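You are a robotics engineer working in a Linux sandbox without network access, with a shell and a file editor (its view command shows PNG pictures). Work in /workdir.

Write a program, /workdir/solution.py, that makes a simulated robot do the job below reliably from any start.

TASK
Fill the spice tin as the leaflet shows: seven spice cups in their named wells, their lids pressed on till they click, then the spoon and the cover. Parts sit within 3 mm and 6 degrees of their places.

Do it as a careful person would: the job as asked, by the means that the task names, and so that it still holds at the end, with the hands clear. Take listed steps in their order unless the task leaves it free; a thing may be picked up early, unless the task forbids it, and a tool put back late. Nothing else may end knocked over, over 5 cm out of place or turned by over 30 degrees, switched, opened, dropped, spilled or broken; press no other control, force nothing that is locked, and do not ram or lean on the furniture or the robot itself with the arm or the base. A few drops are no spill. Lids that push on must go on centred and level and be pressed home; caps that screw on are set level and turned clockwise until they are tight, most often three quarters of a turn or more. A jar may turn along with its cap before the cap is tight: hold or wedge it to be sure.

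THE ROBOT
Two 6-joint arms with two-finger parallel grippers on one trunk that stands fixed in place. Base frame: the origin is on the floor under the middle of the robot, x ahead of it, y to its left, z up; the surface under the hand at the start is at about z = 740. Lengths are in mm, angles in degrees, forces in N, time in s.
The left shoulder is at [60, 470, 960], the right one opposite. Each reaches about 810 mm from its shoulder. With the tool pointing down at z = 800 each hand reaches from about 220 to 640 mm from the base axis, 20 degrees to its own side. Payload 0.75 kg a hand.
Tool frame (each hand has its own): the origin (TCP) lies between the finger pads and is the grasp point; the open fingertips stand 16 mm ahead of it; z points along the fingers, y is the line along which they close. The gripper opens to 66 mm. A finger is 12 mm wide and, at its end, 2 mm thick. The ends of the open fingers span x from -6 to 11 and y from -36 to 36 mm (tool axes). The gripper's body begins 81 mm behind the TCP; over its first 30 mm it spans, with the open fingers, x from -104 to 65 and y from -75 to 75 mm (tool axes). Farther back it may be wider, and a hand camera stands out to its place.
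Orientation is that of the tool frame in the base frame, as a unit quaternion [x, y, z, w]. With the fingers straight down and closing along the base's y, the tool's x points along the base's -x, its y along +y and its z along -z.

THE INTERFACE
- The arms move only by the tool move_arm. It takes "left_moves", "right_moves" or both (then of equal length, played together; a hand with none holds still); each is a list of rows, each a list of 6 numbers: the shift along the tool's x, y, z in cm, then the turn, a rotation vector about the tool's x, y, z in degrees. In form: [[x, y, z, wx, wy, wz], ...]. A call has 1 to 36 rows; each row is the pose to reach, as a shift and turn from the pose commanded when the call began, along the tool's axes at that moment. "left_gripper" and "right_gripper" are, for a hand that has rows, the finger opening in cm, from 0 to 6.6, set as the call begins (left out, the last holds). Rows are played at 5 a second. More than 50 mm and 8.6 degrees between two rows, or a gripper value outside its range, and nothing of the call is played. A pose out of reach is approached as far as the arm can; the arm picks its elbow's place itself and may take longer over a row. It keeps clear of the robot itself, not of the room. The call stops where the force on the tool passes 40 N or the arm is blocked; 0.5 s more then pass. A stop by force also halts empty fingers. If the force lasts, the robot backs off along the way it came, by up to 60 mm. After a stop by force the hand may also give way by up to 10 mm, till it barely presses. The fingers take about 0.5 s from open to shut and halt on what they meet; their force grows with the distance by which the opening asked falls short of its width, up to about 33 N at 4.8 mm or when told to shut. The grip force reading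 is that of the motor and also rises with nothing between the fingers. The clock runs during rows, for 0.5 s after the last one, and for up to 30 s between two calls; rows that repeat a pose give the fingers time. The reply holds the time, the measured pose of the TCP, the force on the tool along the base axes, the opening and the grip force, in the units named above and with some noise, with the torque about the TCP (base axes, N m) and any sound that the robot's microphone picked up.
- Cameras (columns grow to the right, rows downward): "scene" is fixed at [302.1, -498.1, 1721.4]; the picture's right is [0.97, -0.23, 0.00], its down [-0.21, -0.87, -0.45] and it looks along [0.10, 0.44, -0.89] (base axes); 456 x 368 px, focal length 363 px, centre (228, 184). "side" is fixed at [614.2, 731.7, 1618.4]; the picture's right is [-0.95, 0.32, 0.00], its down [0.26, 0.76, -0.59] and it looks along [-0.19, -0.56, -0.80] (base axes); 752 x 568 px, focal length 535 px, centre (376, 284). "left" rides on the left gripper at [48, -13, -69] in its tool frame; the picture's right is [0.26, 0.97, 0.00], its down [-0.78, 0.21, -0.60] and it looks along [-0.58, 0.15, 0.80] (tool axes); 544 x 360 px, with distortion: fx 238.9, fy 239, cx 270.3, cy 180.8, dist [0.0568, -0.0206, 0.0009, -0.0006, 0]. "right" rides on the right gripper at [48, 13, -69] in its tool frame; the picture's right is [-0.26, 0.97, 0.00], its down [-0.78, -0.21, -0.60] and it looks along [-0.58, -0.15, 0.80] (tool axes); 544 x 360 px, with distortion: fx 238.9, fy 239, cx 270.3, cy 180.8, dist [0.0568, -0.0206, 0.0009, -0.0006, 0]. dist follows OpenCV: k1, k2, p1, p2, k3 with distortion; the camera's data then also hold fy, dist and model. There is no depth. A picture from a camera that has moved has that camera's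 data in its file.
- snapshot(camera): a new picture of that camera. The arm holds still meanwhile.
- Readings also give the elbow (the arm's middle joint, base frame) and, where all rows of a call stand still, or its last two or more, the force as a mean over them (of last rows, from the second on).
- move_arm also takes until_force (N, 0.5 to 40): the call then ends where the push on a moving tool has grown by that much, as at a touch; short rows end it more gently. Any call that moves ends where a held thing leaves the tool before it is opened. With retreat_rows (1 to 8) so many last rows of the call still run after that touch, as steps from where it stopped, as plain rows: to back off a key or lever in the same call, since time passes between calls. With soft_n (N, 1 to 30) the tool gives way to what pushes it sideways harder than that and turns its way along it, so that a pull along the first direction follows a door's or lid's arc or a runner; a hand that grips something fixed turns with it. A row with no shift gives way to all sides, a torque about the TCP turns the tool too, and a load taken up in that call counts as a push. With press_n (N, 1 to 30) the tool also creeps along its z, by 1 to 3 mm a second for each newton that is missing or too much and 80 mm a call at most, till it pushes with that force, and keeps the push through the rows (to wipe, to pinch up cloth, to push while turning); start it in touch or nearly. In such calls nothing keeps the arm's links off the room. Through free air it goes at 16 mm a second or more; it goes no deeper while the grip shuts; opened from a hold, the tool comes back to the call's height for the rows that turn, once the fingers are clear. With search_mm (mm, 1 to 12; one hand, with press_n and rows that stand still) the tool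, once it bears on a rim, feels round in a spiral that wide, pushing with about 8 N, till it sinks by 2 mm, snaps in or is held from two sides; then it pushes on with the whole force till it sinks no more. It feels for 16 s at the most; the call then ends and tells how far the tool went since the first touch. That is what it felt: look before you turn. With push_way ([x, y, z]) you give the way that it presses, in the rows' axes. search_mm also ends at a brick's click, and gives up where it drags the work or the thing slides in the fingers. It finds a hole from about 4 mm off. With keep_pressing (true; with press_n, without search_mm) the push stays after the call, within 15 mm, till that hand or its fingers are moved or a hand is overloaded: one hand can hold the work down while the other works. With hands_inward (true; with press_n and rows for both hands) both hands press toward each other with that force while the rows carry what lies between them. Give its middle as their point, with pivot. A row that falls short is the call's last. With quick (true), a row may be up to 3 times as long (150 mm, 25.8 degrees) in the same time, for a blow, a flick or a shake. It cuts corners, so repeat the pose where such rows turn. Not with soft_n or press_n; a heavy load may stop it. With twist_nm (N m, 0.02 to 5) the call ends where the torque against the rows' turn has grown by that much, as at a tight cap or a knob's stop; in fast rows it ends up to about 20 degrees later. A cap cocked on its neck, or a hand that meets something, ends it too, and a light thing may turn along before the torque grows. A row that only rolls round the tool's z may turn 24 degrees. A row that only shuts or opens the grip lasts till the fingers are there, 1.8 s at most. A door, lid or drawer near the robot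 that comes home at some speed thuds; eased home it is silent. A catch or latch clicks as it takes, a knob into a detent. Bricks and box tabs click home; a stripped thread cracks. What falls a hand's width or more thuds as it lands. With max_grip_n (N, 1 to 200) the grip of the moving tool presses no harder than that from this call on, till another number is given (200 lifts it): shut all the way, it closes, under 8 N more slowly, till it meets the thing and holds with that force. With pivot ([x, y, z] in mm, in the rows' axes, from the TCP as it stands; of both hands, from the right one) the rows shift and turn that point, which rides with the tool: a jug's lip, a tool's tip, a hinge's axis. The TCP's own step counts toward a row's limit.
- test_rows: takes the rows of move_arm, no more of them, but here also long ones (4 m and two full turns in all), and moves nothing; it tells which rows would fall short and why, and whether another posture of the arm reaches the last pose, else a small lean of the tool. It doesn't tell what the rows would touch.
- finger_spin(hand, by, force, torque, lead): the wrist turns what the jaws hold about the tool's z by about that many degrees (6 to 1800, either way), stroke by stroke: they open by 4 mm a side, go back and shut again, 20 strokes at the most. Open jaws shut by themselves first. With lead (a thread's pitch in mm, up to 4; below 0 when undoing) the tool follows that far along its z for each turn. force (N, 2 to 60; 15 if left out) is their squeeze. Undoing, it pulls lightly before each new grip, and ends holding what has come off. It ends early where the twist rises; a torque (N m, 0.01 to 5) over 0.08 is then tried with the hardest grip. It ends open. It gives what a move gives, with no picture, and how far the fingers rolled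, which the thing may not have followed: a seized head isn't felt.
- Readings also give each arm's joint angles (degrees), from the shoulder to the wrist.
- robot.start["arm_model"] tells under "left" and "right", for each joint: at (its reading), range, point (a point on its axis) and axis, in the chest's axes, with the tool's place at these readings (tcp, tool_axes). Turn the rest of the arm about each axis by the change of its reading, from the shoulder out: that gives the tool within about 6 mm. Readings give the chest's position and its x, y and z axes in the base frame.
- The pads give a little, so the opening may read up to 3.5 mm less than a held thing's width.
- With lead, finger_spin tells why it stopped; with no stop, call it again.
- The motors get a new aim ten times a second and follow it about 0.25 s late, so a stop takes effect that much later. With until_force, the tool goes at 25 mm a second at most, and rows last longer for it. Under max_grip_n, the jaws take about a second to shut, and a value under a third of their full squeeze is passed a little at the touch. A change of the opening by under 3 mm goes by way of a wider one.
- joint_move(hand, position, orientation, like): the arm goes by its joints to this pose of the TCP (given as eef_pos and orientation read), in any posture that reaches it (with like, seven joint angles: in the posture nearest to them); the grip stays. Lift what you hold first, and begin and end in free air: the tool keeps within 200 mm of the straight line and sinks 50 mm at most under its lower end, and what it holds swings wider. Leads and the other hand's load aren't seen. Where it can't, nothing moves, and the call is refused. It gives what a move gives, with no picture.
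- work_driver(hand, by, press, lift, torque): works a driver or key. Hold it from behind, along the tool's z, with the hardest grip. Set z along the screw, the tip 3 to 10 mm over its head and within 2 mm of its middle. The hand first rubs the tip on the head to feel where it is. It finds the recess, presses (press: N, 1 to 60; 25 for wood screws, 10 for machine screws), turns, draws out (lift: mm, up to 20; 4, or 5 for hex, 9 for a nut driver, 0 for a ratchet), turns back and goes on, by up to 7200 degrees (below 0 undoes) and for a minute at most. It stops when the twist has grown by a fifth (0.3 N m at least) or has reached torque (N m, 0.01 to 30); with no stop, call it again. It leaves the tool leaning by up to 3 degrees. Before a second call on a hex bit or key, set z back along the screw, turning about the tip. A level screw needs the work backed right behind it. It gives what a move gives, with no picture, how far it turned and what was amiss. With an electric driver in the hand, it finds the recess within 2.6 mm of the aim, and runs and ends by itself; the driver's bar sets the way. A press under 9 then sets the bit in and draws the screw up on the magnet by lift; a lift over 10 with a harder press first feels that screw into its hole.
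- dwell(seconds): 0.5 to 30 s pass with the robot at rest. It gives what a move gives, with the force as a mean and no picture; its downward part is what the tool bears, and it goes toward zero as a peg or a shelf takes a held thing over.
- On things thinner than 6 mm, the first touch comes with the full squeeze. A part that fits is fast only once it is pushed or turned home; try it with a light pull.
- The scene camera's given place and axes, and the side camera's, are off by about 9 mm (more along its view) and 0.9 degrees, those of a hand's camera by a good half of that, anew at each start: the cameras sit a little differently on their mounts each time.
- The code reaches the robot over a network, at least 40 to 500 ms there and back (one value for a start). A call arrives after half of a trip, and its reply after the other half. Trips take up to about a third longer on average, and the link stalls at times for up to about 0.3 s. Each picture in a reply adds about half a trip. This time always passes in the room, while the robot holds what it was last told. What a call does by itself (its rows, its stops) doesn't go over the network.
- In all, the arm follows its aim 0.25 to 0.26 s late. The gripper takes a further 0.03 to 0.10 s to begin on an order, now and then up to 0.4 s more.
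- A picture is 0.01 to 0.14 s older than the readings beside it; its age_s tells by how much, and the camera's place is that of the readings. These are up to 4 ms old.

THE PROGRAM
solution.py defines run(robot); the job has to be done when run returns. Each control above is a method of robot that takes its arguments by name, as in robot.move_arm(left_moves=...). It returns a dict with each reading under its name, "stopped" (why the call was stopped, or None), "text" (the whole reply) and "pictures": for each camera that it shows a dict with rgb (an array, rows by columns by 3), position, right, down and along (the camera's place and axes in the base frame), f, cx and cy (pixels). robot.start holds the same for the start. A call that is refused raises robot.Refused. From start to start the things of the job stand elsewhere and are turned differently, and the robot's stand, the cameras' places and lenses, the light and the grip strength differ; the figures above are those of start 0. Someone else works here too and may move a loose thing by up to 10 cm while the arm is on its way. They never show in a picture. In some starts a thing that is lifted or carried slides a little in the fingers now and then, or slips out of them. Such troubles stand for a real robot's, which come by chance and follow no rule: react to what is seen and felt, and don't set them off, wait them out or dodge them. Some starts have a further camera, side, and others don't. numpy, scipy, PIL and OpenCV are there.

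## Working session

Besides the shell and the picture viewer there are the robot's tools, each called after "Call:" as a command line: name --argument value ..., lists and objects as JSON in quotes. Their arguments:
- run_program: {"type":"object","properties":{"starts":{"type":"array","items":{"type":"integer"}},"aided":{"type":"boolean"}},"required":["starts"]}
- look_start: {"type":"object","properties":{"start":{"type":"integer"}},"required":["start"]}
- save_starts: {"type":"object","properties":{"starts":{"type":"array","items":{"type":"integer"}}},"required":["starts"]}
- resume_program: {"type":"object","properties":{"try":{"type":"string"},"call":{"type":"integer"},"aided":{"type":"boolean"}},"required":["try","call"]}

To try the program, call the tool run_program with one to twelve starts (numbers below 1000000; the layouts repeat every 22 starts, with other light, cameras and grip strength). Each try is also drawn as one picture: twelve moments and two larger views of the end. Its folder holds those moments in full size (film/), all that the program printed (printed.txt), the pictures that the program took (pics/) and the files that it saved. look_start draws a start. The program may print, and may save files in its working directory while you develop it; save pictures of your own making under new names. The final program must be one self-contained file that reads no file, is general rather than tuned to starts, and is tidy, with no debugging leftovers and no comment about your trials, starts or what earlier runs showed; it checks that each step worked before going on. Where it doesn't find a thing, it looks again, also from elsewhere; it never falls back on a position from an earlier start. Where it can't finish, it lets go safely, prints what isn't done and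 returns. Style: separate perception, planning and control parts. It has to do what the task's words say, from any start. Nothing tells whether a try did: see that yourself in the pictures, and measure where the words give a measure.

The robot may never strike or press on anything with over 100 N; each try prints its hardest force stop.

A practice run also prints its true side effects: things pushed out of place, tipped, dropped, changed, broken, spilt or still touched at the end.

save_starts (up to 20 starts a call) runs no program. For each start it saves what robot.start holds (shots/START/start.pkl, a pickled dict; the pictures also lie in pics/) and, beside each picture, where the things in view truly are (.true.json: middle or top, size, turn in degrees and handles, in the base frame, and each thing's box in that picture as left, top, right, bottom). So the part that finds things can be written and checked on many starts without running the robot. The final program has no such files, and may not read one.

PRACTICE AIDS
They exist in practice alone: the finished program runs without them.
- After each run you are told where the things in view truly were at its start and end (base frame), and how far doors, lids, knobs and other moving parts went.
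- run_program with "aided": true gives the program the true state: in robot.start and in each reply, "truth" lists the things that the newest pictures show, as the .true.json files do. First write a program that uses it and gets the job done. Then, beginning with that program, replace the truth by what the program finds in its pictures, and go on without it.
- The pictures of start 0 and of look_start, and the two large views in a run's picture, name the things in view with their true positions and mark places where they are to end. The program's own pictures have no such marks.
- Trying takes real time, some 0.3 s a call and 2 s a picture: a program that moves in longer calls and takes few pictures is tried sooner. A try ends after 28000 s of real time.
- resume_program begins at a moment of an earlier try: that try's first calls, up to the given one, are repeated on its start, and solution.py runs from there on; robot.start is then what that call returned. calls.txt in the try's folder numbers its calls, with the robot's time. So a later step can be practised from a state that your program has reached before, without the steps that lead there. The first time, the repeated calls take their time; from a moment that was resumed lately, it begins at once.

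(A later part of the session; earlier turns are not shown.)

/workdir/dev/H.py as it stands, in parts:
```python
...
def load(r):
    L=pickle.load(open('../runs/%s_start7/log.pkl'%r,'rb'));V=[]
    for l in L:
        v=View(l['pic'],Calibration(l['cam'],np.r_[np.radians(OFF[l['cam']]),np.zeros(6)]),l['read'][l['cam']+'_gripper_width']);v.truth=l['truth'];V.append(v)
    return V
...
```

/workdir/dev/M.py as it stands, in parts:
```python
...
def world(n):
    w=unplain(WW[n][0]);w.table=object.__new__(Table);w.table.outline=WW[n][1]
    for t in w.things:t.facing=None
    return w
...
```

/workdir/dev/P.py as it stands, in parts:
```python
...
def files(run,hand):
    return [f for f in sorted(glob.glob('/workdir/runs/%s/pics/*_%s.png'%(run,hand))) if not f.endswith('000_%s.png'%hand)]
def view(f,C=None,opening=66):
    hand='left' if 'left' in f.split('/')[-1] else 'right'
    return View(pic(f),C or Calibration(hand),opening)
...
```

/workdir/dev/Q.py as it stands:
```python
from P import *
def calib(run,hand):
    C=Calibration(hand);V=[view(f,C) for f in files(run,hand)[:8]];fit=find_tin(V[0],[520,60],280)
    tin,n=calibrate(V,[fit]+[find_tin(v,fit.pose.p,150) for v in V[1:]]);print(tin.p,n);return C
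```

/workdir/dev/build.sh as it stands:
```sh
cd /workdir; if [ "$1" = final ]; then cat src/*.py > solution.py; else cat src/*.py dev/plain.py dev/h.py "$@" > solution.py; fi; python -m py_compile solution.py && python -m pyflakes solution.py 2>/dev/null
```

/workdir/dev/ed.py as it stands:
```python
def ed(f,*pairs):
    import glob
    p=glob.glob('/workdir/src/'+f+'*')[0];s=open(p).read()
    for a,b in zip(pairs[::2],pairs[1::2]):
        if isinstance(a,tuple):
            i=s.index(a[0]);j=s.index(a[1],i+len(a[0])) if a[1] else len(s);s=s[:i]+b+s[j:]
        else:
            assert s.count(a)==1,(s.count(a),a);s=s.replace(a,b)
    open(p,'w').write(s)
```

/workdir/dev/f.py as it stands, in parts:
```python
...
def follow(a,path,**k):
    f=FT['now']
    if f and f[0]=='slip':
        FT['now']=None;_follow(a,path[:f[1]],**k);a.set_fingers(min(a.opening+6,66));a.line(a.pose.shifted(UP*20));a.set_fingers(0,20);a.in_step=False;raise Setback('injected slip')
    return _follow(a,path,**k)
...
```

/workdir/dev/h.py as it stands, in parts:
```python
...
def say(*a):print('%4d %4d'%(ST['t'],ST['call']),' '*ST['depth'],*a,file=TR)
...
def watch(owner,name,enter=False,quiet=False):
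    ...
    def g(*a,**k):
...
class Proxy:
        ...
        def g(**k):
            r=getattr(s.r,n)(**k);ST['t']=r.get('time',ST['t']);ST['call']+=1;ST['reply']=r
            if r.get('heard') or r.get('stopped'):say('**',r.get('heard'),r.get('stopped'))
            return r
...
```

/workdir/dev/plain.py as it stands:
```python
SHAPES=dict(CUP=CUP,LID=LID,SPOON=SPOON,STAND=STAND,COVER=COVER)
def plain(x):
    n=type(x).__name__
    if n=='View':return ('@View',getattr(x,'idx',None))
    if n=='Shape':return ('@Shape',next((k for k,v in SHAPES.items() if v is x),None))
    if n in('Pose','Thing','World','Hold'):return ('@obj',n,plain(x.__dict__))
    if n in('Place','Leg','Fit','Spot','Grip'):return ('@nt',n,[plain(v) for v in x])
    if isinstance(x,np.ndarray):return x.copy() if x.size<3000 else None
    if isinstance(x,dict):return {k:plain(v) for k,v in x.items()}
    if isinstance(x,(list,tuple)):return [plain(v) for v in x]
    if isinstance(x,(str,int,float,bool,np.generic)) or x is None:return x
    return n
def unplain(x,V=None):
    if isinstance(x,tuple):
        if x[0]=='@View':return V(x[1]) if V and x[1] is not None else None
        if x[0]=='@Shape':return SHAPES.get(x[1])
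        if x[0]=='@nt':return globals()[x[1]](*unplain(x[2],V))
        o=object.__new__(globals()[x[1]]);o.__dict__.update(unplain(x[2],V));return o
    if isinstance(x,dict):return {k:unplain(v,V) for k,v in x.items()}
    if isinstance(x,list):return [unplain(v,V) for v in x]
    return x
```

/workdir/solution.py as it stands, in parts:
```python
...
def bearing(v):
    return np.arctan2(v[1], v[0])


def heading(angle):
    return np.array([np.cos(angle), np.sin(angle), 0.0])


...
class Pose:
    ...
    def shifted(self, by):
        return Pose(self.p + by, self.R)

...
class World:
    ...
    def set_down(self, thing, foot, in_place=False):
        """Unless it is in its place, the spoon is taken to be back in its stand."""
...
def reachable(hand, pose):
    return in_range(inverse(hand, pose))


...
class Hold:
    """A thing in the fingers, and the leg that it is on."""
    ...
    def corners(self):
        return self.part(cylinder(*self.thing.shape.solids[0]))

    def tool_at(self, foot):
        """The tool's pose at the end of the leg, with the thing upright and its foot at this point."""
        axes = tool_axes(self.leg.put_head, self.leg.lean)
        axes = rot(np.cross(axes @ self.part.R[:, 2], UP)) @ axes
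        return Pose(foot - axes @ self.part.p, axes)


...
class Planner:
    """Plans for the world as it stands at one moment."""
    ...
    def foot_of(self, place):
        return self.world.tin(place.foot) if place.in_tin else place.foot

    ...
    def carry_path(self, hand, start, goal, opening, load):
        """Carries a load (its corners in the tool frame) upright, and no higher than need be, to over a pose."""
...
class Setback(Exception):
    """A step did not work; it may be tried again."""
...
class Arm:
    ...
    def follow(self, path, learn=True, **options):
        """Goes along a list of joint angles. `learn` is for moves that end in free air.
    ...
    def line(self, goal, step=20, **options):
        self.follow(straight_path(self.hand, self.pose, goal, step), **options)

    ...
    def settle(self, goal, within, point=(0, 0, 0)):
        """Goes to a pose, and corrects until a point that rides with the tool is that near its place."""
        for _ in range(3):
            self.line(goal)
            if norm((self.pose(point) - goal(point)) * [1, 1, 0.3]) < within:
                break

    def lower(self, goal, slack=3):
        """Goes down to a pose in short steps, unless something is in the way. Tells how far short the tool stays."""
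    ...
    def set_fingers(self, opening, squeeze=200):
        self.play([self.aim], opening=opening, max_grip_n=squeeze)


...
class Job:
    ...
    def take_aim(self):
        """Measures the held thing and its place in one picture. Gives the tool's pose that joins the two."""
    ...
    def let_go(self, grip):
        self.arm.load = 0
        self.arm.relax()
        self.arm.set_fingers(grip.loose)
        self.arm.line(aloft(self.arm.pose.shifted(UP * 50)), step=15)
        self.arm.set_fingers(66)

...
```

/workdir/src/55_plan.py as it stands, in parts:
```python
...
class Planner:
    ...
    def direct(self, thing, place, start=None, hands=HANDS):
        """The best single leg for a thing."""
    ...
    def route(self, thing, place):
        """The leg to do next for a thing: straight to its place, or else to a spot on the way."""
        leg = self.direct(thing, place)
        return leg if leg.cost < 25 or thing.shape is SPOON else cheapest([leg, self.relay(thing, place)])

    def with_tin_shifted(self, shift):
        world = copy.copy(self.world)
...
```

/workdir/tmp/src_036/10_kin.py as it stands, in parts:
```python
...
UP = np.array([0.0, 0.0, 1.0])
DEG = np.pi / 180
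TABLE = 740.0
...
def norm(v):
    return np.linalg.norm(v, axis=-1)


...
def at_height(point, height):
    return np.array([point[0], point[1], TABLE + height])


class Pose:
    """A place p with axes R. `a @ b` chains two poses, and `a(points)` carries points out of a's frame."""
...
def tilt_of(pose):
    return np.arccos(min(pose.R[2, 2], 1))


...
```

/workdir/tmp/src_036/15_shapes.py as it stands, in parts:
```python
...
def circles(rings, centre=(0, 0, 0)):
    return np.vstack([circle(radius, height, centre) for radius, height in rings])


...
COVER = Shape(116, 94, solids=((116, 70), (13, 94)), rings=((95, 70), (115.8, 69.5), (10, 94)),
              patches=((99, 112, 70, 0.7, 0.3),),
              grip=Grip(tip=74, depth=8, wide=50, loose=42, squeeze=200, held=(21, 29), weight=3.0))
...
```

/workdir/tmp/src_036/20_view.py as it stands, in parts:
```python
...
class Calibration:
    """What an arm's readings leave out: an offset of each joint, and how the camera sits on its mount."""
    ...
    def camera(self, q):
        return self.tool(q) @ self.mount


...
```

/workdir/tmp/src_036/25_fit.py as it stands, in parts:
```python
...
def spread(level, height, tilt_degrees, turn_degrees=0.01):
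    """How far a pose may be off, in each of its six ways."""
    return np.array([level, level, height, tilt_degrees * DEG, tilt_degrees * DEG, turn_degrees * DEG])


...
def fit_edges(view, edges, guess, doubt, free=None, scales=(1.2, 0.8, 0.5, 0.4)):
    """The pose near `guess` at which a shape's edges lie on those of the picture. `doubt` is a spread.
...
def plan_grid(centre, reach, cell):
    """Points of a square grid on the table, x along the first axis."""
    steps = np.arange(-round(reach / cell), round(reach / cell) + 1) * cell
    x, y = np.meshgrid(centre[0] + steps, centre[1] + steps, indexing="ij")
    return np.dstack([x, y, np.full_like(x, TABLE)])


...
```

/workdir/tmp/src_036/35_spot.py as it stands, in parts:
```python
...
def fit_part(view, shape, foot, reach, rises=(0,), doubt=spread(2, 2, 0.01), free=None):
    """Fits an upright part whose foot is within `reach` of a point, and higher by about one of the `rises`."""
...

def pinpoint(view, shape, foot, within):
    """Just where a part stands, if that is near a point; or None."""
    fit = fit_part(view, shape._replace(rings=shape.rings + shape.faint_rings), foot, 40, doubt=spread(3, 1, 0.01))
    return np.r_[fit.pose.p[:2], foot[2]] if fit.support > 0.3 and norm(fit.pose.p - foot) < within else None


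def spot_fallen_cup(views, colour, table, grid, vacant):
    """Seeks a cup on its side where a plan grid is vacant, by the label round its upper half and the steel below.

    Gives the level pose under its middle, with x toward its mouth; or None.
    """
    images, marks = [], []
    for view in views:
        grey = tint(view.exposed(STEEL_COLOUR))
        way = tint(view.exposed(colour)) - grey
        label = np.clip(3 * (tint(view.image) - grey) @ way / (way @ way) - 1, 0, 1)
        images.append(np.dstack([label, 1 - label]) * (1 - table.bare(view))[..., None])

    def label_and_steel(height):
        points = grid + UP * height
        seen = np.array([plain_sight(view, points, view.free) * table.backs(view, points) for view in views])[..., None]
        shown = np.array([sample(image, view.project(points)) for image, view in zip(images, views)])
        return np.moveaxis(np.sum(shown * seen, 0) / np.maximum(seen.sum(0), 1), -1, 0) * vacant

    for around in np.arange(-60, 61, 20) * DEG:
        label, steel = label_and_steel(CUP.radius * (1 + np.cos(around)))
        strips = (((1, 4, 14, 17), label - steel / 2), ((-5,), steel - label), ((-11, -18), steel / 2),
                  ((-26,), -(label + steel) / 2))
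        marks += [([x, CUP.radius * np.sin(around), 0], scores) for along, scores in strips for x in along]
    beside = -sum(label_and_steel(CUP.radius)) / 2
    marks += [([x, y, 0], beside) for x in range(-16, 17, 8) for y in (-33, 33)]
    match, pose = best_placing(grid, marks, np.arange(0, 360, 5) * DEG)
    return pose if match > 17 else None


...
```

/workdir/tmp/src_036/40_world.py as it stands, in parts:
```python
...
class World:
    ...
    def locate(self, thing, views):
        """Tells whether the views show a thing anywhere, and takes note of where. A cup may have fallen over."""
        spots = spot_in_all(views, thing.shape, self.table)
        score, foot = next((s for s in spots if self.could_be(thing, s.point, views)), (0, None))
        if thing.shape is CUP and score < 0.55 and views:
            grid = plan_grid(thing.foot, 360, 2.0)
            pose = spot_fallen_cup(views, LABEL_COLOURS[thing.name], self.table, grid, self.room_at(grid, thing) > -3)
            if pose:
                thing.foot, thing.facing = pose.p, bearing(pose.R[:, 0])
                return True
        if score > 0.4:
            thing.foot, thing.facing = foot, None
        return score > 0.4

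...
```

```bash
cd /workdir/dev && python - <<'E'
from ed import ed
ed('35',('def pinpoint(','def spot_fallen_cup'),'''def fit_tilted_cover(views, foot, reach):
    """Fits the cover within `reach` of a point, though an edge of it rests on something or hangs low. May give None."""
    guesses = plan_grid(foot, reach, 25.0).reshape(-1, 3) + UP * max(foot[2] - TABLE, 12)
    fits = [fit_edges(view, circles(COVER.rings) - UP * 70, Pose(guess + UP * 70), spread(30, 20, 10),
                      scales=(9, 9, 6, 6, 4, 3, 2, 1.2, 0.8, 0.5, 0.4)) for view in views for guess in guesses]
    fit = max((f for f in fits if f.support > 0.55 and f.seen > 0.2), key=lambda f: f.support * f.seen, default=None)
    return fit and fit.pose @ Pose(-UP * 70)


def under_knob(pose):
    """The foot that the cover would have if it hung upright from where its knob is."""
    foot = pose(UP * 82) - UP * 82
    return foot if foot[2] > TABLE + 4 else at_height(foot, 0)


def pinpoint(view, shape, foot, within):
    """Just where a part stands, if that is near a point; or None."""
    fit = fit_part(view, shape._replace(rings=shape.rings + shape.faint_rings), foot, 40, doubt=spread(3, 1, 0.01))
    tilted = shape is COVER and fit.support < 0.7 and fit_tilted_cover([view], foot, 25)
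    if tilted:
        return under_knob(tilted) if norm(under_knob(tilted) - foot) < within else None
    return np.r_[fit.pose.p[:2], foot[2]] if fit.support > 0.3 and norm(fit.pose.p - foot) < within else None


''')
ed('40','''        if score > 0.4:
            thing.foot, thing.facing = foot, None
''','''        if thing.shape is COVER and score < 0.55:
            pose = fit_tilted_cover(views[:6], thing.foot, 100)
            if pose:
                thing.foot = under_knob(pose)
                return True
        if score > 0.4:
            thing.foot, thing.facing = foot, None
''')
ed('55','''or else to a spot on the way."""
        leg = self.direct(thing, place)
''','''or else to a spot on the way."""
        leg = self.direct(thing, place)
        if thing.shape is COVER and thing.foot[2] > TABLE:      # it would hang askew, and is better laid flat first
            leg = leg._replace(cost=leg.cost + 100)
''')
E
cat > t67.py <<'E'
from Q import *
C=Calibration('right',pickle.load(open('/workdir/tmp/c200.pkl','rb')))
F=[f for f in files('037_start200','right') if 535<int(f.split('/')[-1][:3])<562]
for f in F:
    v=view(f,C);t=time.time();p=fit_tilted_cover([v],np.array([500,-200,740.]),100)
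    print(f[-13:],v.camera.p,p and (p.p,tilt_of(p)/DEG,under_knob(p)),'%.1fs'%(time.time()-t))
E
python t67.py; cat t12.py
```

```text
546_right.png [ 616.5  -243.81 1007.38] (array([ 572.71, -300.23,  745.77]), np.float64(3.4683711817506517), array([ 573.63, -305.11,  745.62])) 2.2s
548_right.png [ 502.11 -256.38 1009.58] (array([ 572.62, -299.73,  746.41]), np.float64(3.1957204237923253), array([ 573.57, -304.2 ,  746.28])) 2.5s
550_right.png [ 556.63 -149.54 1007.81] (array([ 572.67, -299.14,  746.06]), np.float64(3.7574502898624567), array([ 573.52, -304.45,  745.89])) 2.4s
552_right.png [ 595.56 -300.94  991.88] (array([ 572.88, -300.44,  745.71]), np.float64(3.4823369789032923), array([ 573.55, -305.38,  745.56])) 2.3s
554_right.png [ 617.78 -321.09 1010.13] (array([ 572.66, -300.6 ,  745.72]), np.float64(3.492406477614501), array([ 573.62, -305.5 ,  745.57])) 2.3s
556_right.png [ 506.18 -404.53 1008.99] (array([ 572.26, -301.04,  745.71]), np.float64(3.5164542414539905), array([ 573.17, -305.99,  745.55])) 2.2s
558_right.png [ 611.23 -302.67 1008.29] (array([ 572.6 , -300.54,  745.51]), np.float64(3.270661942609785), array([ 573.37, -305.15,  745.37])) 2.3s
560_right.png [ 590.8  -297.75  992.62] (array([ 573.02, -300.26,  745.96]), np.float64(3.523753202482853), array([ 573.68, -305.25,  745.8 ])) 2.2s
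from S import *
cv2.setNumThreads(1)
for n in eval(sys.argv[1]):
    T=truth(n);w=World()
    for t in T:
        f=at_height(t['centre'],0);k=t['name']
        if k=='spice tin':w.tin=Pose(f,rot_z(t['yaw']*DEG))
        elif k=='cup lid':w.things.append(Thing('lid',LID,f))
        elif k=='tin cover':w.things.append(Thing('cover',COVER,f))
        elif k=='spice spoon':w.things.append(Thing('spoon',SPOON,f,facing=t['yaw']*DEG))
        elif k.endswith(' cup'):w.things.append(Thing(k[:-4],CUP,f))
    F=np.array([t.foot for t in w.things]);w.table=object.__new__(Table);x0,x1,y0,y1=min(F[:,0].min()-25,w.tin.p[0]-240),w.tin.p[0]+330,F[:,1].min()-60,F[:,1].max()+60
    w.table.outline=np.array([[x0,y0,740],[x1,y0,740],[x1,y1,740],[x0,y1,740]]);w.leaflet=(w.tin.p[0]+155,w.tin.p[1]-250,w.tin.p[1]+200)
    o=[];t0=time.time();hand='left';worst=0
    def bring(t,pl):
        global hand,worst
        for _ in range(4):
            P=Planner(w);l=P.route(t,pl)
            if l.cost==np.inf:
                t1=time.time();l=P.towing(t,pl);l,s=(l.leg,l.shift) if l.cost<np.inf else (None,None)
                if s is None:o.append('FAIL'+t.name);w.take_up(t);return
                w.tin=w.tin.shifted(s);o.append('TOW%s%s(c%d,l%d,%ds)'%(l.hand[0],s[:2].round(),l.cost,l.lean/DEG,time.time()-t1));continue
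            e=P.foot_of(l.place);w.take_up(t);hand=l.hand;a=grip_pose(t.shape,t.foot,l.pick_head,l.lean);b=grip_pose(t.shape,e,l.put_head,l.lean);P=Planner(w);ld=a.inverse()(t.foot+cylinder(*t.shape.solids[0]));q=P.carry_path(hand,a,b,50,ld)
            det=l.cost>14 or l.lean>45*DEG or t.shape in(SPOON,COVER)
            o.append('%s%d%s%s%s'%(l.hand[0].upper(),l.cost,'(%d,%d,%d)'%(round(l.lean/DEG),swing_of(hand,t.foot,l.pick_head)/DEG,swing_of(hand,e,l.put_head)/DEG) if det else '','' if l.place.in_tin else '>','' if all(map(in_range,q)) else '!!'))
            w.set_down(t,e,l.place.in_tin)
            if l.place.in_tin:return
    for k in WELLS:
        if w.named(k):bring(w.named(k),cup_place(k))
        w.filled.append(k)
    o.append('|')
    while w.all_of(LID):t,k=Planner(w).next_lid(hand);bring(t,lid_place(k));w.lidded.append(k)
    w.lidded=list(WELLS)
    o.append('|');bring(w.named('spoon'),SPOON_PLACE);w.has_spoon=True;bring(w.named('cover'),COVER_PLACE);print(n,round(time.time()-t0),' '.join(o))
```

```bash
cd /workdir && cat > dev/f5.py <<'E'
# drops the cover so that it overlaps the tin, several times; then lets it go unseated once
RNG=np.random.default_rng();DROPS=[RNG.uniform(2,9),RNG.uniform(10,22),RNG.uniform(24,38),'off',RNG.uniform(45,80)]
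watch(globals(),'fit_tilted_cover')
_put=Job.put
def put(j):
    h=j.hold;t=h.thing;a=j.arm
    if t.shape is COVER and h.leg.place.in_tin and DROPS:
        d=DROPS.pop(0);say('## DROP',d);P=Planner(j.world)
        if d=='off':
            a.follow(P.carry_path(a.hand,a.pose,h.tool_at(P.foot_of(h.leg.place)),a.opening,h.corners()));g=j.take_aim().shifted(heading(RNG.uniform(0,7))*RNG.uniform(5,9))
            a.settle(g.shifted(UP*20),1,h.part.p);a.lower(g.shifted(UP*13));j.world.set_down(t,np.r_[(a.pose@h.part).p[:2],754],True);j.hold=None;j.let_go(COVER.grip);return
        f=j.world.tin.p+heading(bearing(t.foot-j.world.tin.p)+RNG.uniform(-.15,.15))*(232-d)
        e=min((Hold(t,h.leg._replace(put_head=hd),h.part).tool_at(f) for hd in (h.leg.pick_head,h.leg.put_head)),key=lambda e:not reachable(a.hand,e.shifted(UP*90))).shifted(UP*90)
        a.line(Pose(np.r_[a.pose.p[:2],e.p[2]],a.pose.R));a.line(e)
        a.set_fingers(a.opening+6);a.line(a.pose.shifted(UP*10));a.set_fingers(0,20);a.in_step=False;raise Setback('injected slip')
    return _put(j)
Job.put=put
_persist=Job.persist
def persist(j,s,n):return _persist(j,s,n*2 if j.world.has_spoon else n)
Job.persist=persist
E
sh dev/build.sh dev/f5.py
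```

```text
(no output)
```

Call:
run_program --starts '[200,0,3,6,11,13,16,19]' --aided true

```text
start 200: the program ran to its end; ended at 1637 s after 793 calls; force stops 0; side effects: none; picture: runs/038_start200/film.png
truly, at the start (base frame, mm): spice tin middle [556.0, 8.0, 760.0], turned 91.0 degrees; garam masala cup middle [751.0, 461.0, 761.0], turned 133.0 degrees; turmeric cup middle [412.0, 377.0, 761.0], turned 20.0 degrees; chilli cup middle [343.0, 265.0, 761.0], turned -7.0 degrees; cardamom cup middle [479.0, 487.0, 761.0], turned -72.0 degrees; mustard cup middle [392.0, 523.0, 761.0], turned 80.0 degrees; coriander cup middle [702.0, 353.0, 761.0], turned -172.0 degrees; mace cup middle [302.0, 380.0, 761.0], turned 145.0 degrees; spice spoon middle [399.0, -149.0, 774.0], turned -84.0 degrees; tin cover middle [583.0, -338.0, 787.0], turned -3.0 degrees; cup lid middle [296.0, 118.0, 751.0], turned -175.0 degrees; cup lid middle [314.0, 41.0, 751.0], turned 179.0 degrees; cup lid middle [383.0, 154.0, 751.0], turned 162.0 degrees; cup lid middle [341.0, -42.0, 751.0], turned -51.0 degrees; cup lid middle [370.0, -269.0, 751.0], turned -80.0 degrees; cup lid middle [373.0, -356.0, 751.0], turned -110.0 degrees
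truly, at the end (base frame, mm): spice tin middle [530.0, -70.0, 760.0], turned 87.0 degrees; garam masala cup middle [530.0, -69.0, 765.0], turned 83.0 degrees; turmeric cup middle [534.0, -2.0, 765.0], turned 50.0 degrees; chilli cup middle [474.0, -33.0, 765.0], turned 34.0 degrees; cardamom cup middle [470.0, -102.0, 765.0], turned -84.0 degrees; mustard cup middle [526.0, -137.0, 765.0], turned -1.0 degrees; coriander cup middle [587.0, -107.0, 765.0], turned 96.0 degrees; mace cup middle [591.0, -38.0, 765.0], turned 172.0 degrees; spice spoon middle [619.0, -75.0, 786.0], turned -92.0 degrees; tin cover middle [569.0, -259.0, 811.0], turned -2.0 degrees; cup lid middle [591.0, -38.0, 793.0], turned -112.0 degrees; cup lid middle [534.0, -2.0, 793.0], turned -129.0 degrees; cup lid middle [474.0, -33.0, 793.0], turned -157.0 degrees; cup lid middle [470.0, -102.0, 793.0], turned -96.0 degrees; cup lid middle [587.0, -107.0, 793.0], turned -119.0 degrees; cup lid middle [526.0, -137.0, 793.0], turned -148.0 degrees
Setback: the cardamom cup is not where it was.
Setback: the move stopped: stopped in row 12 (left hand): the held thing left the tool; the commanded pose is now the measured one.
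Setback: the move stopped: stopped in row 9 (right hand): the held thing left the tool; the commanded pose is now the measured one.
Setback: injected slip.
Setback: injected slip.
Setback: injected slip.
Giving up: the cover or its place is out of reach.
Not done: the cover is not on

start 0: the program ran to its end; ended at 962 s after 577 calls; force stops 0; side effects: none; picture: runs/038_start0/film.png
truly, at the start (base frame, mm): spice tin middle [560.0, 84.0, 760.0], turned -90.0 degrees; garam masala cup middle [573.0, 494.0, 761.0], turned 113.0 degrees; turmeric cup middle [476.0, 548.0, 761.0], turned -6.0 degrees; chilli cup middle [351.0, 309.0, 761.0], turned 8.0 degrees; cardamom cup middle [754.0, 382.0, 761.0], turned -99.0 degrees; mustard cup middle [422.0, 469.0, 761.0], turned -3.0 degrees; coriander cup middle [608.0, 280.0, 761.0], turned -20.0 degrees; mace cup middle [513.0, 387.0, 761.0], turned 93.0 degrees; spice spoon middle [438.0, -70.0, 774.0], turned -90.0 degrees; tin cover middle [550.0, -210.0, 787.0], turned -90.0 degrees; cup lid middle [354.0, 202.0, 751.0], turned 163.0 degrees; cup lid middle [331.0, 451.0, 751.0], turned -104.0 degrees; cup lid middle [363.0, 28.0, 751.0], turned -63.0 degrees; cup lid middle [365.0, -68.0, 751.0], turned -81.0 degrees; cup lid middle [351.0, -223.0, 751.0], turned -105.0 degrees; cup lid middle [304.0, -372.0, 751.0], turned 114.0 degrees
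truly, at the end (base frame, mm): spice tin middle [560.0, 84.0, 760.0], turned -90.0 degrees; garam masala cup middle [560.0, 83.0, 765.0], turned 103.0 degrees; turmeric cup middle [560.0, 16.0, 765.0], turned -10.0 degrees; chilli cup middle [619.0, 50.0, 765.0], turned 35.0 degrees; cardamom cup middle [619.0, 117.0, 765.0], turned -143.0 degrees; mustard cup middle [561.0, 152.0, 765.0], turned -16.0 degrees; coriander cup middle [501.0, 118.0, 765.0], turned -48.0 degrees; mace cup middle [502.0, 50.0, 765.0], turned 114.0 degrees; spice spoon middle [472.0, 84.0, 786.0], turned -90.0 degrees; tin cover middle [571.0, 80.0, 807.0], turned -71.0 degrees; cup lid middle [619.0, 117.0, 793.0], turned -139.0 degrees; cup lid middle [619.0, 50.0, 793.0], turned -78.0 degrees; cup lid middle [561.0, 152.0, 793.0], turned -27.0 degrees; cup lid middle [560.0, 83.0, 793.0], turned -58.0 degrees; cup lid middle [501.0, 118.0, 793.0], turned -135.0 degrees; cup lid middle [560.0, 16.0, 793.0], turned 60.0 degrees
Setback: injected slip.
Setback: injected slip.
Setback: injected slip.
Setback: the cover is not where it was.
Setback: the cover is not where it was.
Giving up: the cover or its place is out of reach.
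Not done: the cover is not on

start 3: the program ran to its end; ended at 914 s after 526 calls; force stops 0; side effects: none; picture: runs/038_start3/film.png
truly, at the start (base frame, mm): spice tin middle [432.0, 56.0, 760.0], turned -96.0 degrees; garam masala cup middle [411.0, 367.0, 761.0], turned 149.0 degrees; turmeric cup middle [525.0, 517.0, 761.0], turned -149.0 degrees; chilli cup middle [285.0, 265.0, 761.0], turned 150.0 degrees; cardamom cup middle [239.0, 384.0, 761.0], turned 103.0 degrees; mustard cup middle [323.0, 394.0, 761.0], turned 22.0 degrees; coriander cup middle [517.0, 402.0, 761.0], turned -82.0 degrees; mace cup middle [403.0, 501.0, 761.0], turned 156.0 degrees; spice spoon middle [335.0, -152.0, 774.0], turned -90.0 degrees; tin cover middle [485.0, -269.0, 787.0], turned -93.0 degrees; cup lid middle [249.0, 141.0, 751.0], turned -30.0 degrees; cup lid middle [251.0, 49.0, 751.0], turned -68.0 degrees; cup lid middle [242.0, -51.0, 751.0], turned -86.0 degrees; cup lid middle [263.0, -146.0, 751.0], turned -88.0 degrees; cup lid middle [259.0, -268.0, 751.0], turned 157.0 degrees; cup lid middle [246.0, -423.0, 751.0], turned 5.0 degrees
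truly, at the end (base frame, mm): spice tin middle [432.0, 56.0, 760.0], turned -96.0 degrees; garam masala cup middle [432.0, 56.0, 765.0], turned -179.0 degrees; turmeric cup middle [424.0, -11.0, 765.0], turned 150.0 degrees; chilli cup middle [487.0, 16.0, 765.0], turned -148.0 degrees; cardamom cup middle [493.0, 83.0, 765.0], turned 153.0 degrees; mustard cup middle [438.0, 123.0, 765.0], turned 31.0 degrees; coriander cup middle [377.0, 95.0, 765.0], turned -101.0 degrees; mace cup middle [370.0, 27.0, 765.0], turned 52.0 degrees; spice spoon middle [343.0, 65.0, 786.0], turned -97.0 degrees; tin cover middle [444.0, 53.0, 807.0], turned -70.0 degrees; cup lid middle [377.0, 95.0, 793.0], turned -2.0 degrees; cup lid middle [493.0, 83.0, 793.0], turned -2.0 degrees; cup lid middle [438.0, 123.0, 793.0], turned -47.0 degrees; cup lid middle [424.0, -11.0, 793.0], turned 175.0 degrees; cup lid middle [370.0, 27.0, 793.0], turned 128.0 degrees; cup lid middle [432.0, 56.0, 793.0], turned -52.0 degrees
Setback: the turmeric cup is not where it was.
Setback: injected slip.
Setback: injected slip.
Setback: injected slip.
Giving up: the cover or its place is out of reach.
Not done: the cover is not on

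start 6: the program ran to its end; ended at 957 s after 542 calls; force stops 0; side effects: none; picture: runs/038_start6/film.png
truly, at the start (base frame, mm): spice tin middle [470.0, 150.0, 760.0], turned -93.0 degrees; garam masala cup middle [538.0, 324.0, 761.0], turned -1.0 degrees; turmeric cup middle [354.0, 435.0, 761.0], turned -90.0 degrees; chilli cup middle [619.0, 453.0, 761.0], turned -129.0 degrees; cardamom cup middle [262.0, 320.0, 761.0], turned 90.0 degrees; mustard cup middle [414.0, 564.0, 761.0], turned 57.0 degrees; coriander cup middle [586.0, 578.0, 761.0], turned -39.0 degrees; mace cup middle [262.0, 429.0, 761.0], turned -124.0 degrees; spice spoon middle [347.0, -65.0, 774.0], turned -73.0 degrees; tin cover middle [548.0, -240.0, 787.0], turned 90.0 degrees; cup lid middle [292.0, 231.0, 751.0], turned -78.0 degrees; cup lid middle [370.0, -149.0, 751.0], turned 31.0 degrees; cup lid middle [247.0, -123.0, 751.0], turned 65.0 degrees; cup lid middle [300.0, -241.0, 751.0], turned -87.0 degrees; cup lid middle [325.0, -368.0, 751.0], turned 32.0 degrees; black salt cup middle [413.0, 340.0, 761.0], turned 0.0 degrees
truly, at the end (base frame, mm): spice tin middle [470.0, 150.0, 760.0], turned -93.0 degrees; garam masala cup middle [469.0, 151.0, 765.0], turned -16.0 degrees; turmeric cup middle [466.0, 83.0, 765.0], turned -100.0 degrees; chilli cup middle [526.0, 114.0, 765.0], turned -153.0 degrees; cardamom cup middle [530.0, 182.0, 765.0], turned 145.0 degrees; mustard cup middle [474.0, 218.0, 765.0], turned 26.0 degrees; coriander cup middle [413.0, 188.0, 765.0], turned -97.0 degrees; mace cup middle [410.0, 120.0, 765.0], turned -127.0 degrees; spice spoon middle [382.0, 155.0, 786.0], turned -93.0 degrees; tin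 cover middle [459.0, 156.0, 808.0], turned 97.0 degrees; cup lid middle [530.0, 182.0, 793.0], turned -6.0 degrees; cup lid middle [469.0, 151.0, 793.0], turned -8.0 degrees; cup lid middle [526.0, 114.0, 793.0], turned -8.0 degrees; cup lid middle [413.0, 188.0, 793.0], turned 1.0 degrees; cup lid middle [474.0, 218.0, 793.0], turned 106.0 degrees; cup lid middle [410.0, 120.0, 793.0], turned -128.0 degrees
Setback: injected slip.
Setback: injected slip.
Setback: injected slip.
Giving up: the cover or its place is out of reach.
Not done: the cover is not on

start 11: the program ran to its end; ended at 942 s after 506 calls; force stops 0; side effects: none; picture: runs/038_start11/film.png
truly, at the start (base frame, mm): spice tin middle [480.0, 159.0, 760.0], turned 91.0 degrees; garam masala cup middle [445.0, 575.0, 761.0], turned -109.0 degrees; turmeric cup middle [662.0, 514.0, 761.0], turned -116.0 degrees; chilli cup middle [392.0, 456.0, 761.0], turned -142.0 degrees; cardamom cup middle [553.0, 555.0, 761.0], turned 91.0 degrees; mustard cup middle [553.0, 331.0, 761.0], turned 88.0 degrees; coriander cup middle [384.0, 340.0, 761.0], turned 54.0 degrees; mace cup middle [295.0, 440.0, 761.0], turned -165.0 degrees; spice spoon middle [460.0, -15.0, 774.0], turned -112.0 degrees; tin cover middle [511.0, -187.0, 787.0], turned 95.0 degrees; cup lid middle [316.0, 222.0, 751.0], turned 87.0 degrees; cup lid middle [305.0, 138.0, 751.0], turned -82.0 degrees; cup lid middle [315.0, 57.0, 751.0], turned -76.0 degrees; cup lid middle [300.0, -25.0, 751.0], turned -84.0 degrees; cup lid middle [330.0, -142.0, 751.0], turned -93.0 degrees; cup lid middle [331.0, -252.0, 751.0], turned 26.0 degrees
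truly, at the end (base frame, mm): spice tin middle [480.0, 159.0, 760.0], turned 91.0 degrees; garam masala cup middle [481.0, 159.0, 765.0], turned -132.0 degrees; turmeric cup middle [481.0, 227.0, 765.0], turned 172.0 degrees; chilli cup middle [422.0, 192.0, 765.0], turned -122.0 degrees; cardamom cup middle [421.0, 124.0, 765.0], turned 19.0 degrees; mustard cup middle [482.0, 92.0, 765.0], turned 9.0 degrees; coriander cup middle [539.0, 125.0, 765.0], turned 148.0 degrees; mace cup middle [539.0, 193.0, 765.0], turned -127.0 degrees; spice spoon middle [569.0, 160.0, 786.0], turned -88.0 degrees; tin cover middle [481.0, 158.0, 801.0], turned 105.0 degrees; cup lid middle [481.0, 159.0, 793.0], turned 148.0 degrees; cup lid middle [539.0, 193.0, 793.0], turned -10.0 degrees; cup lid middle [422.0, 192.0, 793.0], turned -74.0 degrees; cup lid middle [539.0, 125.0, 793.0], turned -43.0 degrees; cup lid middle [481.0, 227.0, 793.0], turned -95.0 degrees; cup lid middle [421.0, 124.0, 793.0], turned -7.0 degrees
Setback: injected slip.
Setback: injected slip.
Setback: injected slip.
The tin is filled and covered.

start 13: the program ran to its end; ended at 925 s after 545 calls; force stops 0; side effects: none; picture: runs/038_start13/film.png
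truly, at the start (base frame, mm): spice tin middle [468.0, 90.0, 760.0], turned -88.0 degrees; garam masala cup middle [514.0, 273.0, 761.0], turned -44.0 degrees; turmeric cup middle [380.0, 600.0, 761.0], turned -73.0 degrees; chilli cup middle [289.0, 246.0, 761.0], turned 131.0 degrees; cardamom cup middle [523.0, 477.0, 761.0], turned 119.0 degrees; mustard cup middle [263.0, 490.0, 761.0], turned 57.0 degrees; coriander cup middle [388.0, 472.0, 761.0], turned -138.0 degrees; mace cup middle [330.0, 357.0, 761.0], turned 52.0 degrees; spice spoon middle [353.0, -72.0, 774.0], turned -92.0 degrees; tin cover middle [472.0, -241.0, 787.0], turned -83.0 degrees; cup lid middle [239.0, 352.0, 751.0], turned -133.0 degrees; cup lid middle [252.0, -249.0, 751.0], turned 51.0 degrees; cup lid middle [265.0, -4.0, 751.0], turned -63.0 degrees; cup lid middle [291.0, 143.0, 751.0], turned 147.0 degrees; cup lid middle [307.0, -433.0, 751.0], turned 175.0 degrees; cup lid middle [269.0, -120.0, 751.0], turned -65.0 degrees
truly, at the end (base frame, mm): spice tin middle [470.0, 85.0, 760.0], turned -87.0 degrees; garam masala cup middle [470.0, 84.0, 765.0], turned -75.0 degrees; turmeric cup middle [475.0, 18.0, 765.0], turned -128.0 degrees; chilli cup middle [532.0, 53.0, 765.0], turned -153.0 degrees; cardamom cup middle [528.0, 122.0, 765.0], turned 95.0 degrees; mustard cup middle [467.0, 152.0, 765.0], turned 114.0 degrees; coriander cup middle [410.0, 117.0, 765.0], turned -137.0 degrees; mace cup middle [414.0, 48.0, 765.0], turned 68.0 degrees; spice spoon middle [381.0, 80.0, 786.0], turned -87.0 degrees; tin cover middle [481.0, 104.0, 808.0], turned -61.0 degrees; cup lid middle [467.0, 152.0, 793.0], turned -72.0 degrees; cup lid middle [414.0, 48.0, 793.0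], turned -8.0 degrees; cup lid middle [470.0, 84.0, 793.0], turned -21.0 degrees; cup lid middle [528.0, 122.0, 793.0], turned -140.0 degrees; cup lid middle [410.0, 117.0, 793.0], turned 154.0 degrees; cup lid middle [532.0, 53.0, 793.0], turned -30.0 degrees
Setback: the garam masala cup is not where it was.
Setback: injected slip.
Setback: injected slip.
Setback: injected slip.
Giving up: the cover or its place is out of reach.
Not done: the cover is not on

start 16: the program ran to its end; ended at 853 s after 556 calls; force stops 0; side effects: none; picture: runs/038_start16/film.png
truly, at the start (base frame, mm): spice tin middle [504.0, 7.0, 760.0], turned -87.0 degrees; garam masala cup middle [381.0, 485.0, 761.0], turned 153.0 degrees; turmeric cup middle [576.0, 192.0, 761.0], turned 165.0 degrees; chilli cup middle [348.0, 403.0, 761.0], turned -8.0 degrees; cardamom cup middle [682.0, 356.0, 761.0], turned 168.0 degrees; mustard cup middle [508.0, 376.0, 761.0], turned -179.0 degrees; coriander cup middle [587.0, 436.0, 761.0], turned 5.0 degrees; mace cup middle [342.0, 261.0, 761.0], turned -5.0 degrees; spice spoon middle [432.0, -155.0, 774.0], turned -80.0 degrees; tin cover middle [500.0, -310.0, 787.0], turned -90.0 degrees; cup lid middle [326.0, 107.0, 751.0], turned -97.0 degrees; cup lid middle [294.0, 24.0, 751.0], turned 179.0 degrees; cup lid middle [299.0, -102.0, 751.0], turned 75.0 degrees; cup lid middle [292.0, -182.0, 751.0], turned -86.0 degrees; cup lid middle [296.0, -281.0, 751.0], turned 122.0 degrees; cup lid middle [298.0, -397.0, 751.0], turned -125.0 degrees
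truly, at the end (base frame, mm): spice tin middle [506.0, 4.0, 760.0], turned -86.0 degrees; garam masala cup middle [507.0, 4.0, 765.0], turned 160.0 degrees; turmeric cup middle [510.0, -63.0, 765.0], turned 174.0 degrees; chilli cup middle [568.0, -27.0, 765.0], turned 16.0 degrees; cardamom cup middle [563.0, 42.0, 765.0], turned 127.0 degrees; mustard cup middle [502.0, 72.0, 765.0], turned 174.0 degrees; coriander cup middle [445.0, 33.0, 765.0], turned -9.0 degrees; mace cup middle [450.0, -34.0, 765.0], turned -81.0 degrees; spice spoon middle [417.0, -3.0, 786.0], turned -87.0 degrees; tin cover middle [516.0, -1.0, 807.0], turned -40.0 degrees; cup lid middle [502.0, 72.0, 793.0], turned -44.0 degrees; cup lid middle [563.0, 42.0, 793.0], turned -123.0 degrees; cup lid middle [507.0, 4.0, 793.0], turned 17.0 degrees; cup lid middle [568.0, -27.0, 793.0], turned -137.0 degrees; cup lid middle [510.0, -63.0, 793.0], turned 70.0 degrees; cup lid middle [445.0, 33.0, 793.0], turned -169.0 degrees
Setback: injected slip.
Setback: injected slip.
Setback: injected slip.
Giving up: the cover or its place is out of reach.
Not done: the cover is not on

start 19: the program ran to its end; ended at 937 s after 560 calls; force stops 0; side effects: none; picture: runs/038_start19/film.png
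truly, at the start (base frame, mm): spice tin middle [470.0, -9.0, 760.0], turned -87.0 degrees; garam masala cup middle [595.0, 171.0, 761.0], turned 17.0 degrees; turmeric cup middle [516.0, 415.0, 761.0], turned 31.0 degrees; chilli cup middle [291.0, 300.0, 761.0], turned -68.0 degrees; cardamom cup middle [417.0, 340.0, 761.0], turned 169.0 degrees; mustard cup middle [321.0, 462.0, 761.0], turned -9.0 degrees; coriander cup middle [645.0, 297.0, 761.0], turned 134.0 degrees; mace cup middle [504.0, 182.0, 761.0], turned -28.0 degrees; spice spoon middle [338.0, -170.0, 774.0], turned -90.0 degrees; tin cover middle [480.0, -322.0, 787.0], turned -95.0 degrees; cup lid middle [325.0, 168.0, 751.0], turned -87.0 degrees; cup lid middle [255.0, -195.0, 751.0], turned -53.0 degrees; cup lid middle [262.0, -70.0, 751.0], turned 3.0 degrees; cup lid middle [235.0, -284.0, 751.0], turned 143.0 degrees; cup lid middle [248.0, -459.0, 751.0], turned -173.0 degrees; cup lid middle [266.0, -374.0, 751.0], turned -88.0 degrees
truly, at the end (base frame, mm): spice tin middle [473.0, -10.0, 760.0], turned -86.0 degrees; garam masala cup middle [473.0, -11.0, 765.0], turned -5.0 degrees; turmeric cup middle [477.0, -77.0, 765.0], turned 37.0 degrees; chilli cup middle [535.0, -41.0, 765.0], turned 16.0 degrees; cardamom cup middle [529.0, 28.0, 765.0], turned -165.0 degrees; mustard cup middle [469.0, 57.0, 765.0], turned -4.0 degrees; coriander cup middle [412.0, 19.0, 765.0], turned 94.0 degrees; mace cup middle [417.0, -48.0, 765.0], turned -27.0 degrees; spice spoon middle [384.0, -16.0, 786.0], turned -86.0 degrees; tin cover middle [478.0, -12.0, 807.0], turned -86.0 degrees; cup lid middle [529.0, 28.0, 793.0], turned -28.0 degrees; cup lid middle [417.0, -48.0, 793.0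], turned -99.0 degrees; cup lid middle [469.0, 57.0, 793.0], turned 40.0 degrees; cup lid middle [473.0, -11.0, 793.0], turned 8.0 degrees; cup lid middle [535.0, -41.0, 793.0], turned 112.0 degrees; cup lid middle [412.0, 19.0, 793.0], turned -152.0 degrees
Setback: the move stopped: stopped in row 16 (left hand): the held thing left the tool; the commanded pose is now the measured one.
Setback: injected slip.
Setback: injected slip.
Setback: injected slip.
Giving up: the cover or its place is out of reach.
Not done: the cover is not on
```

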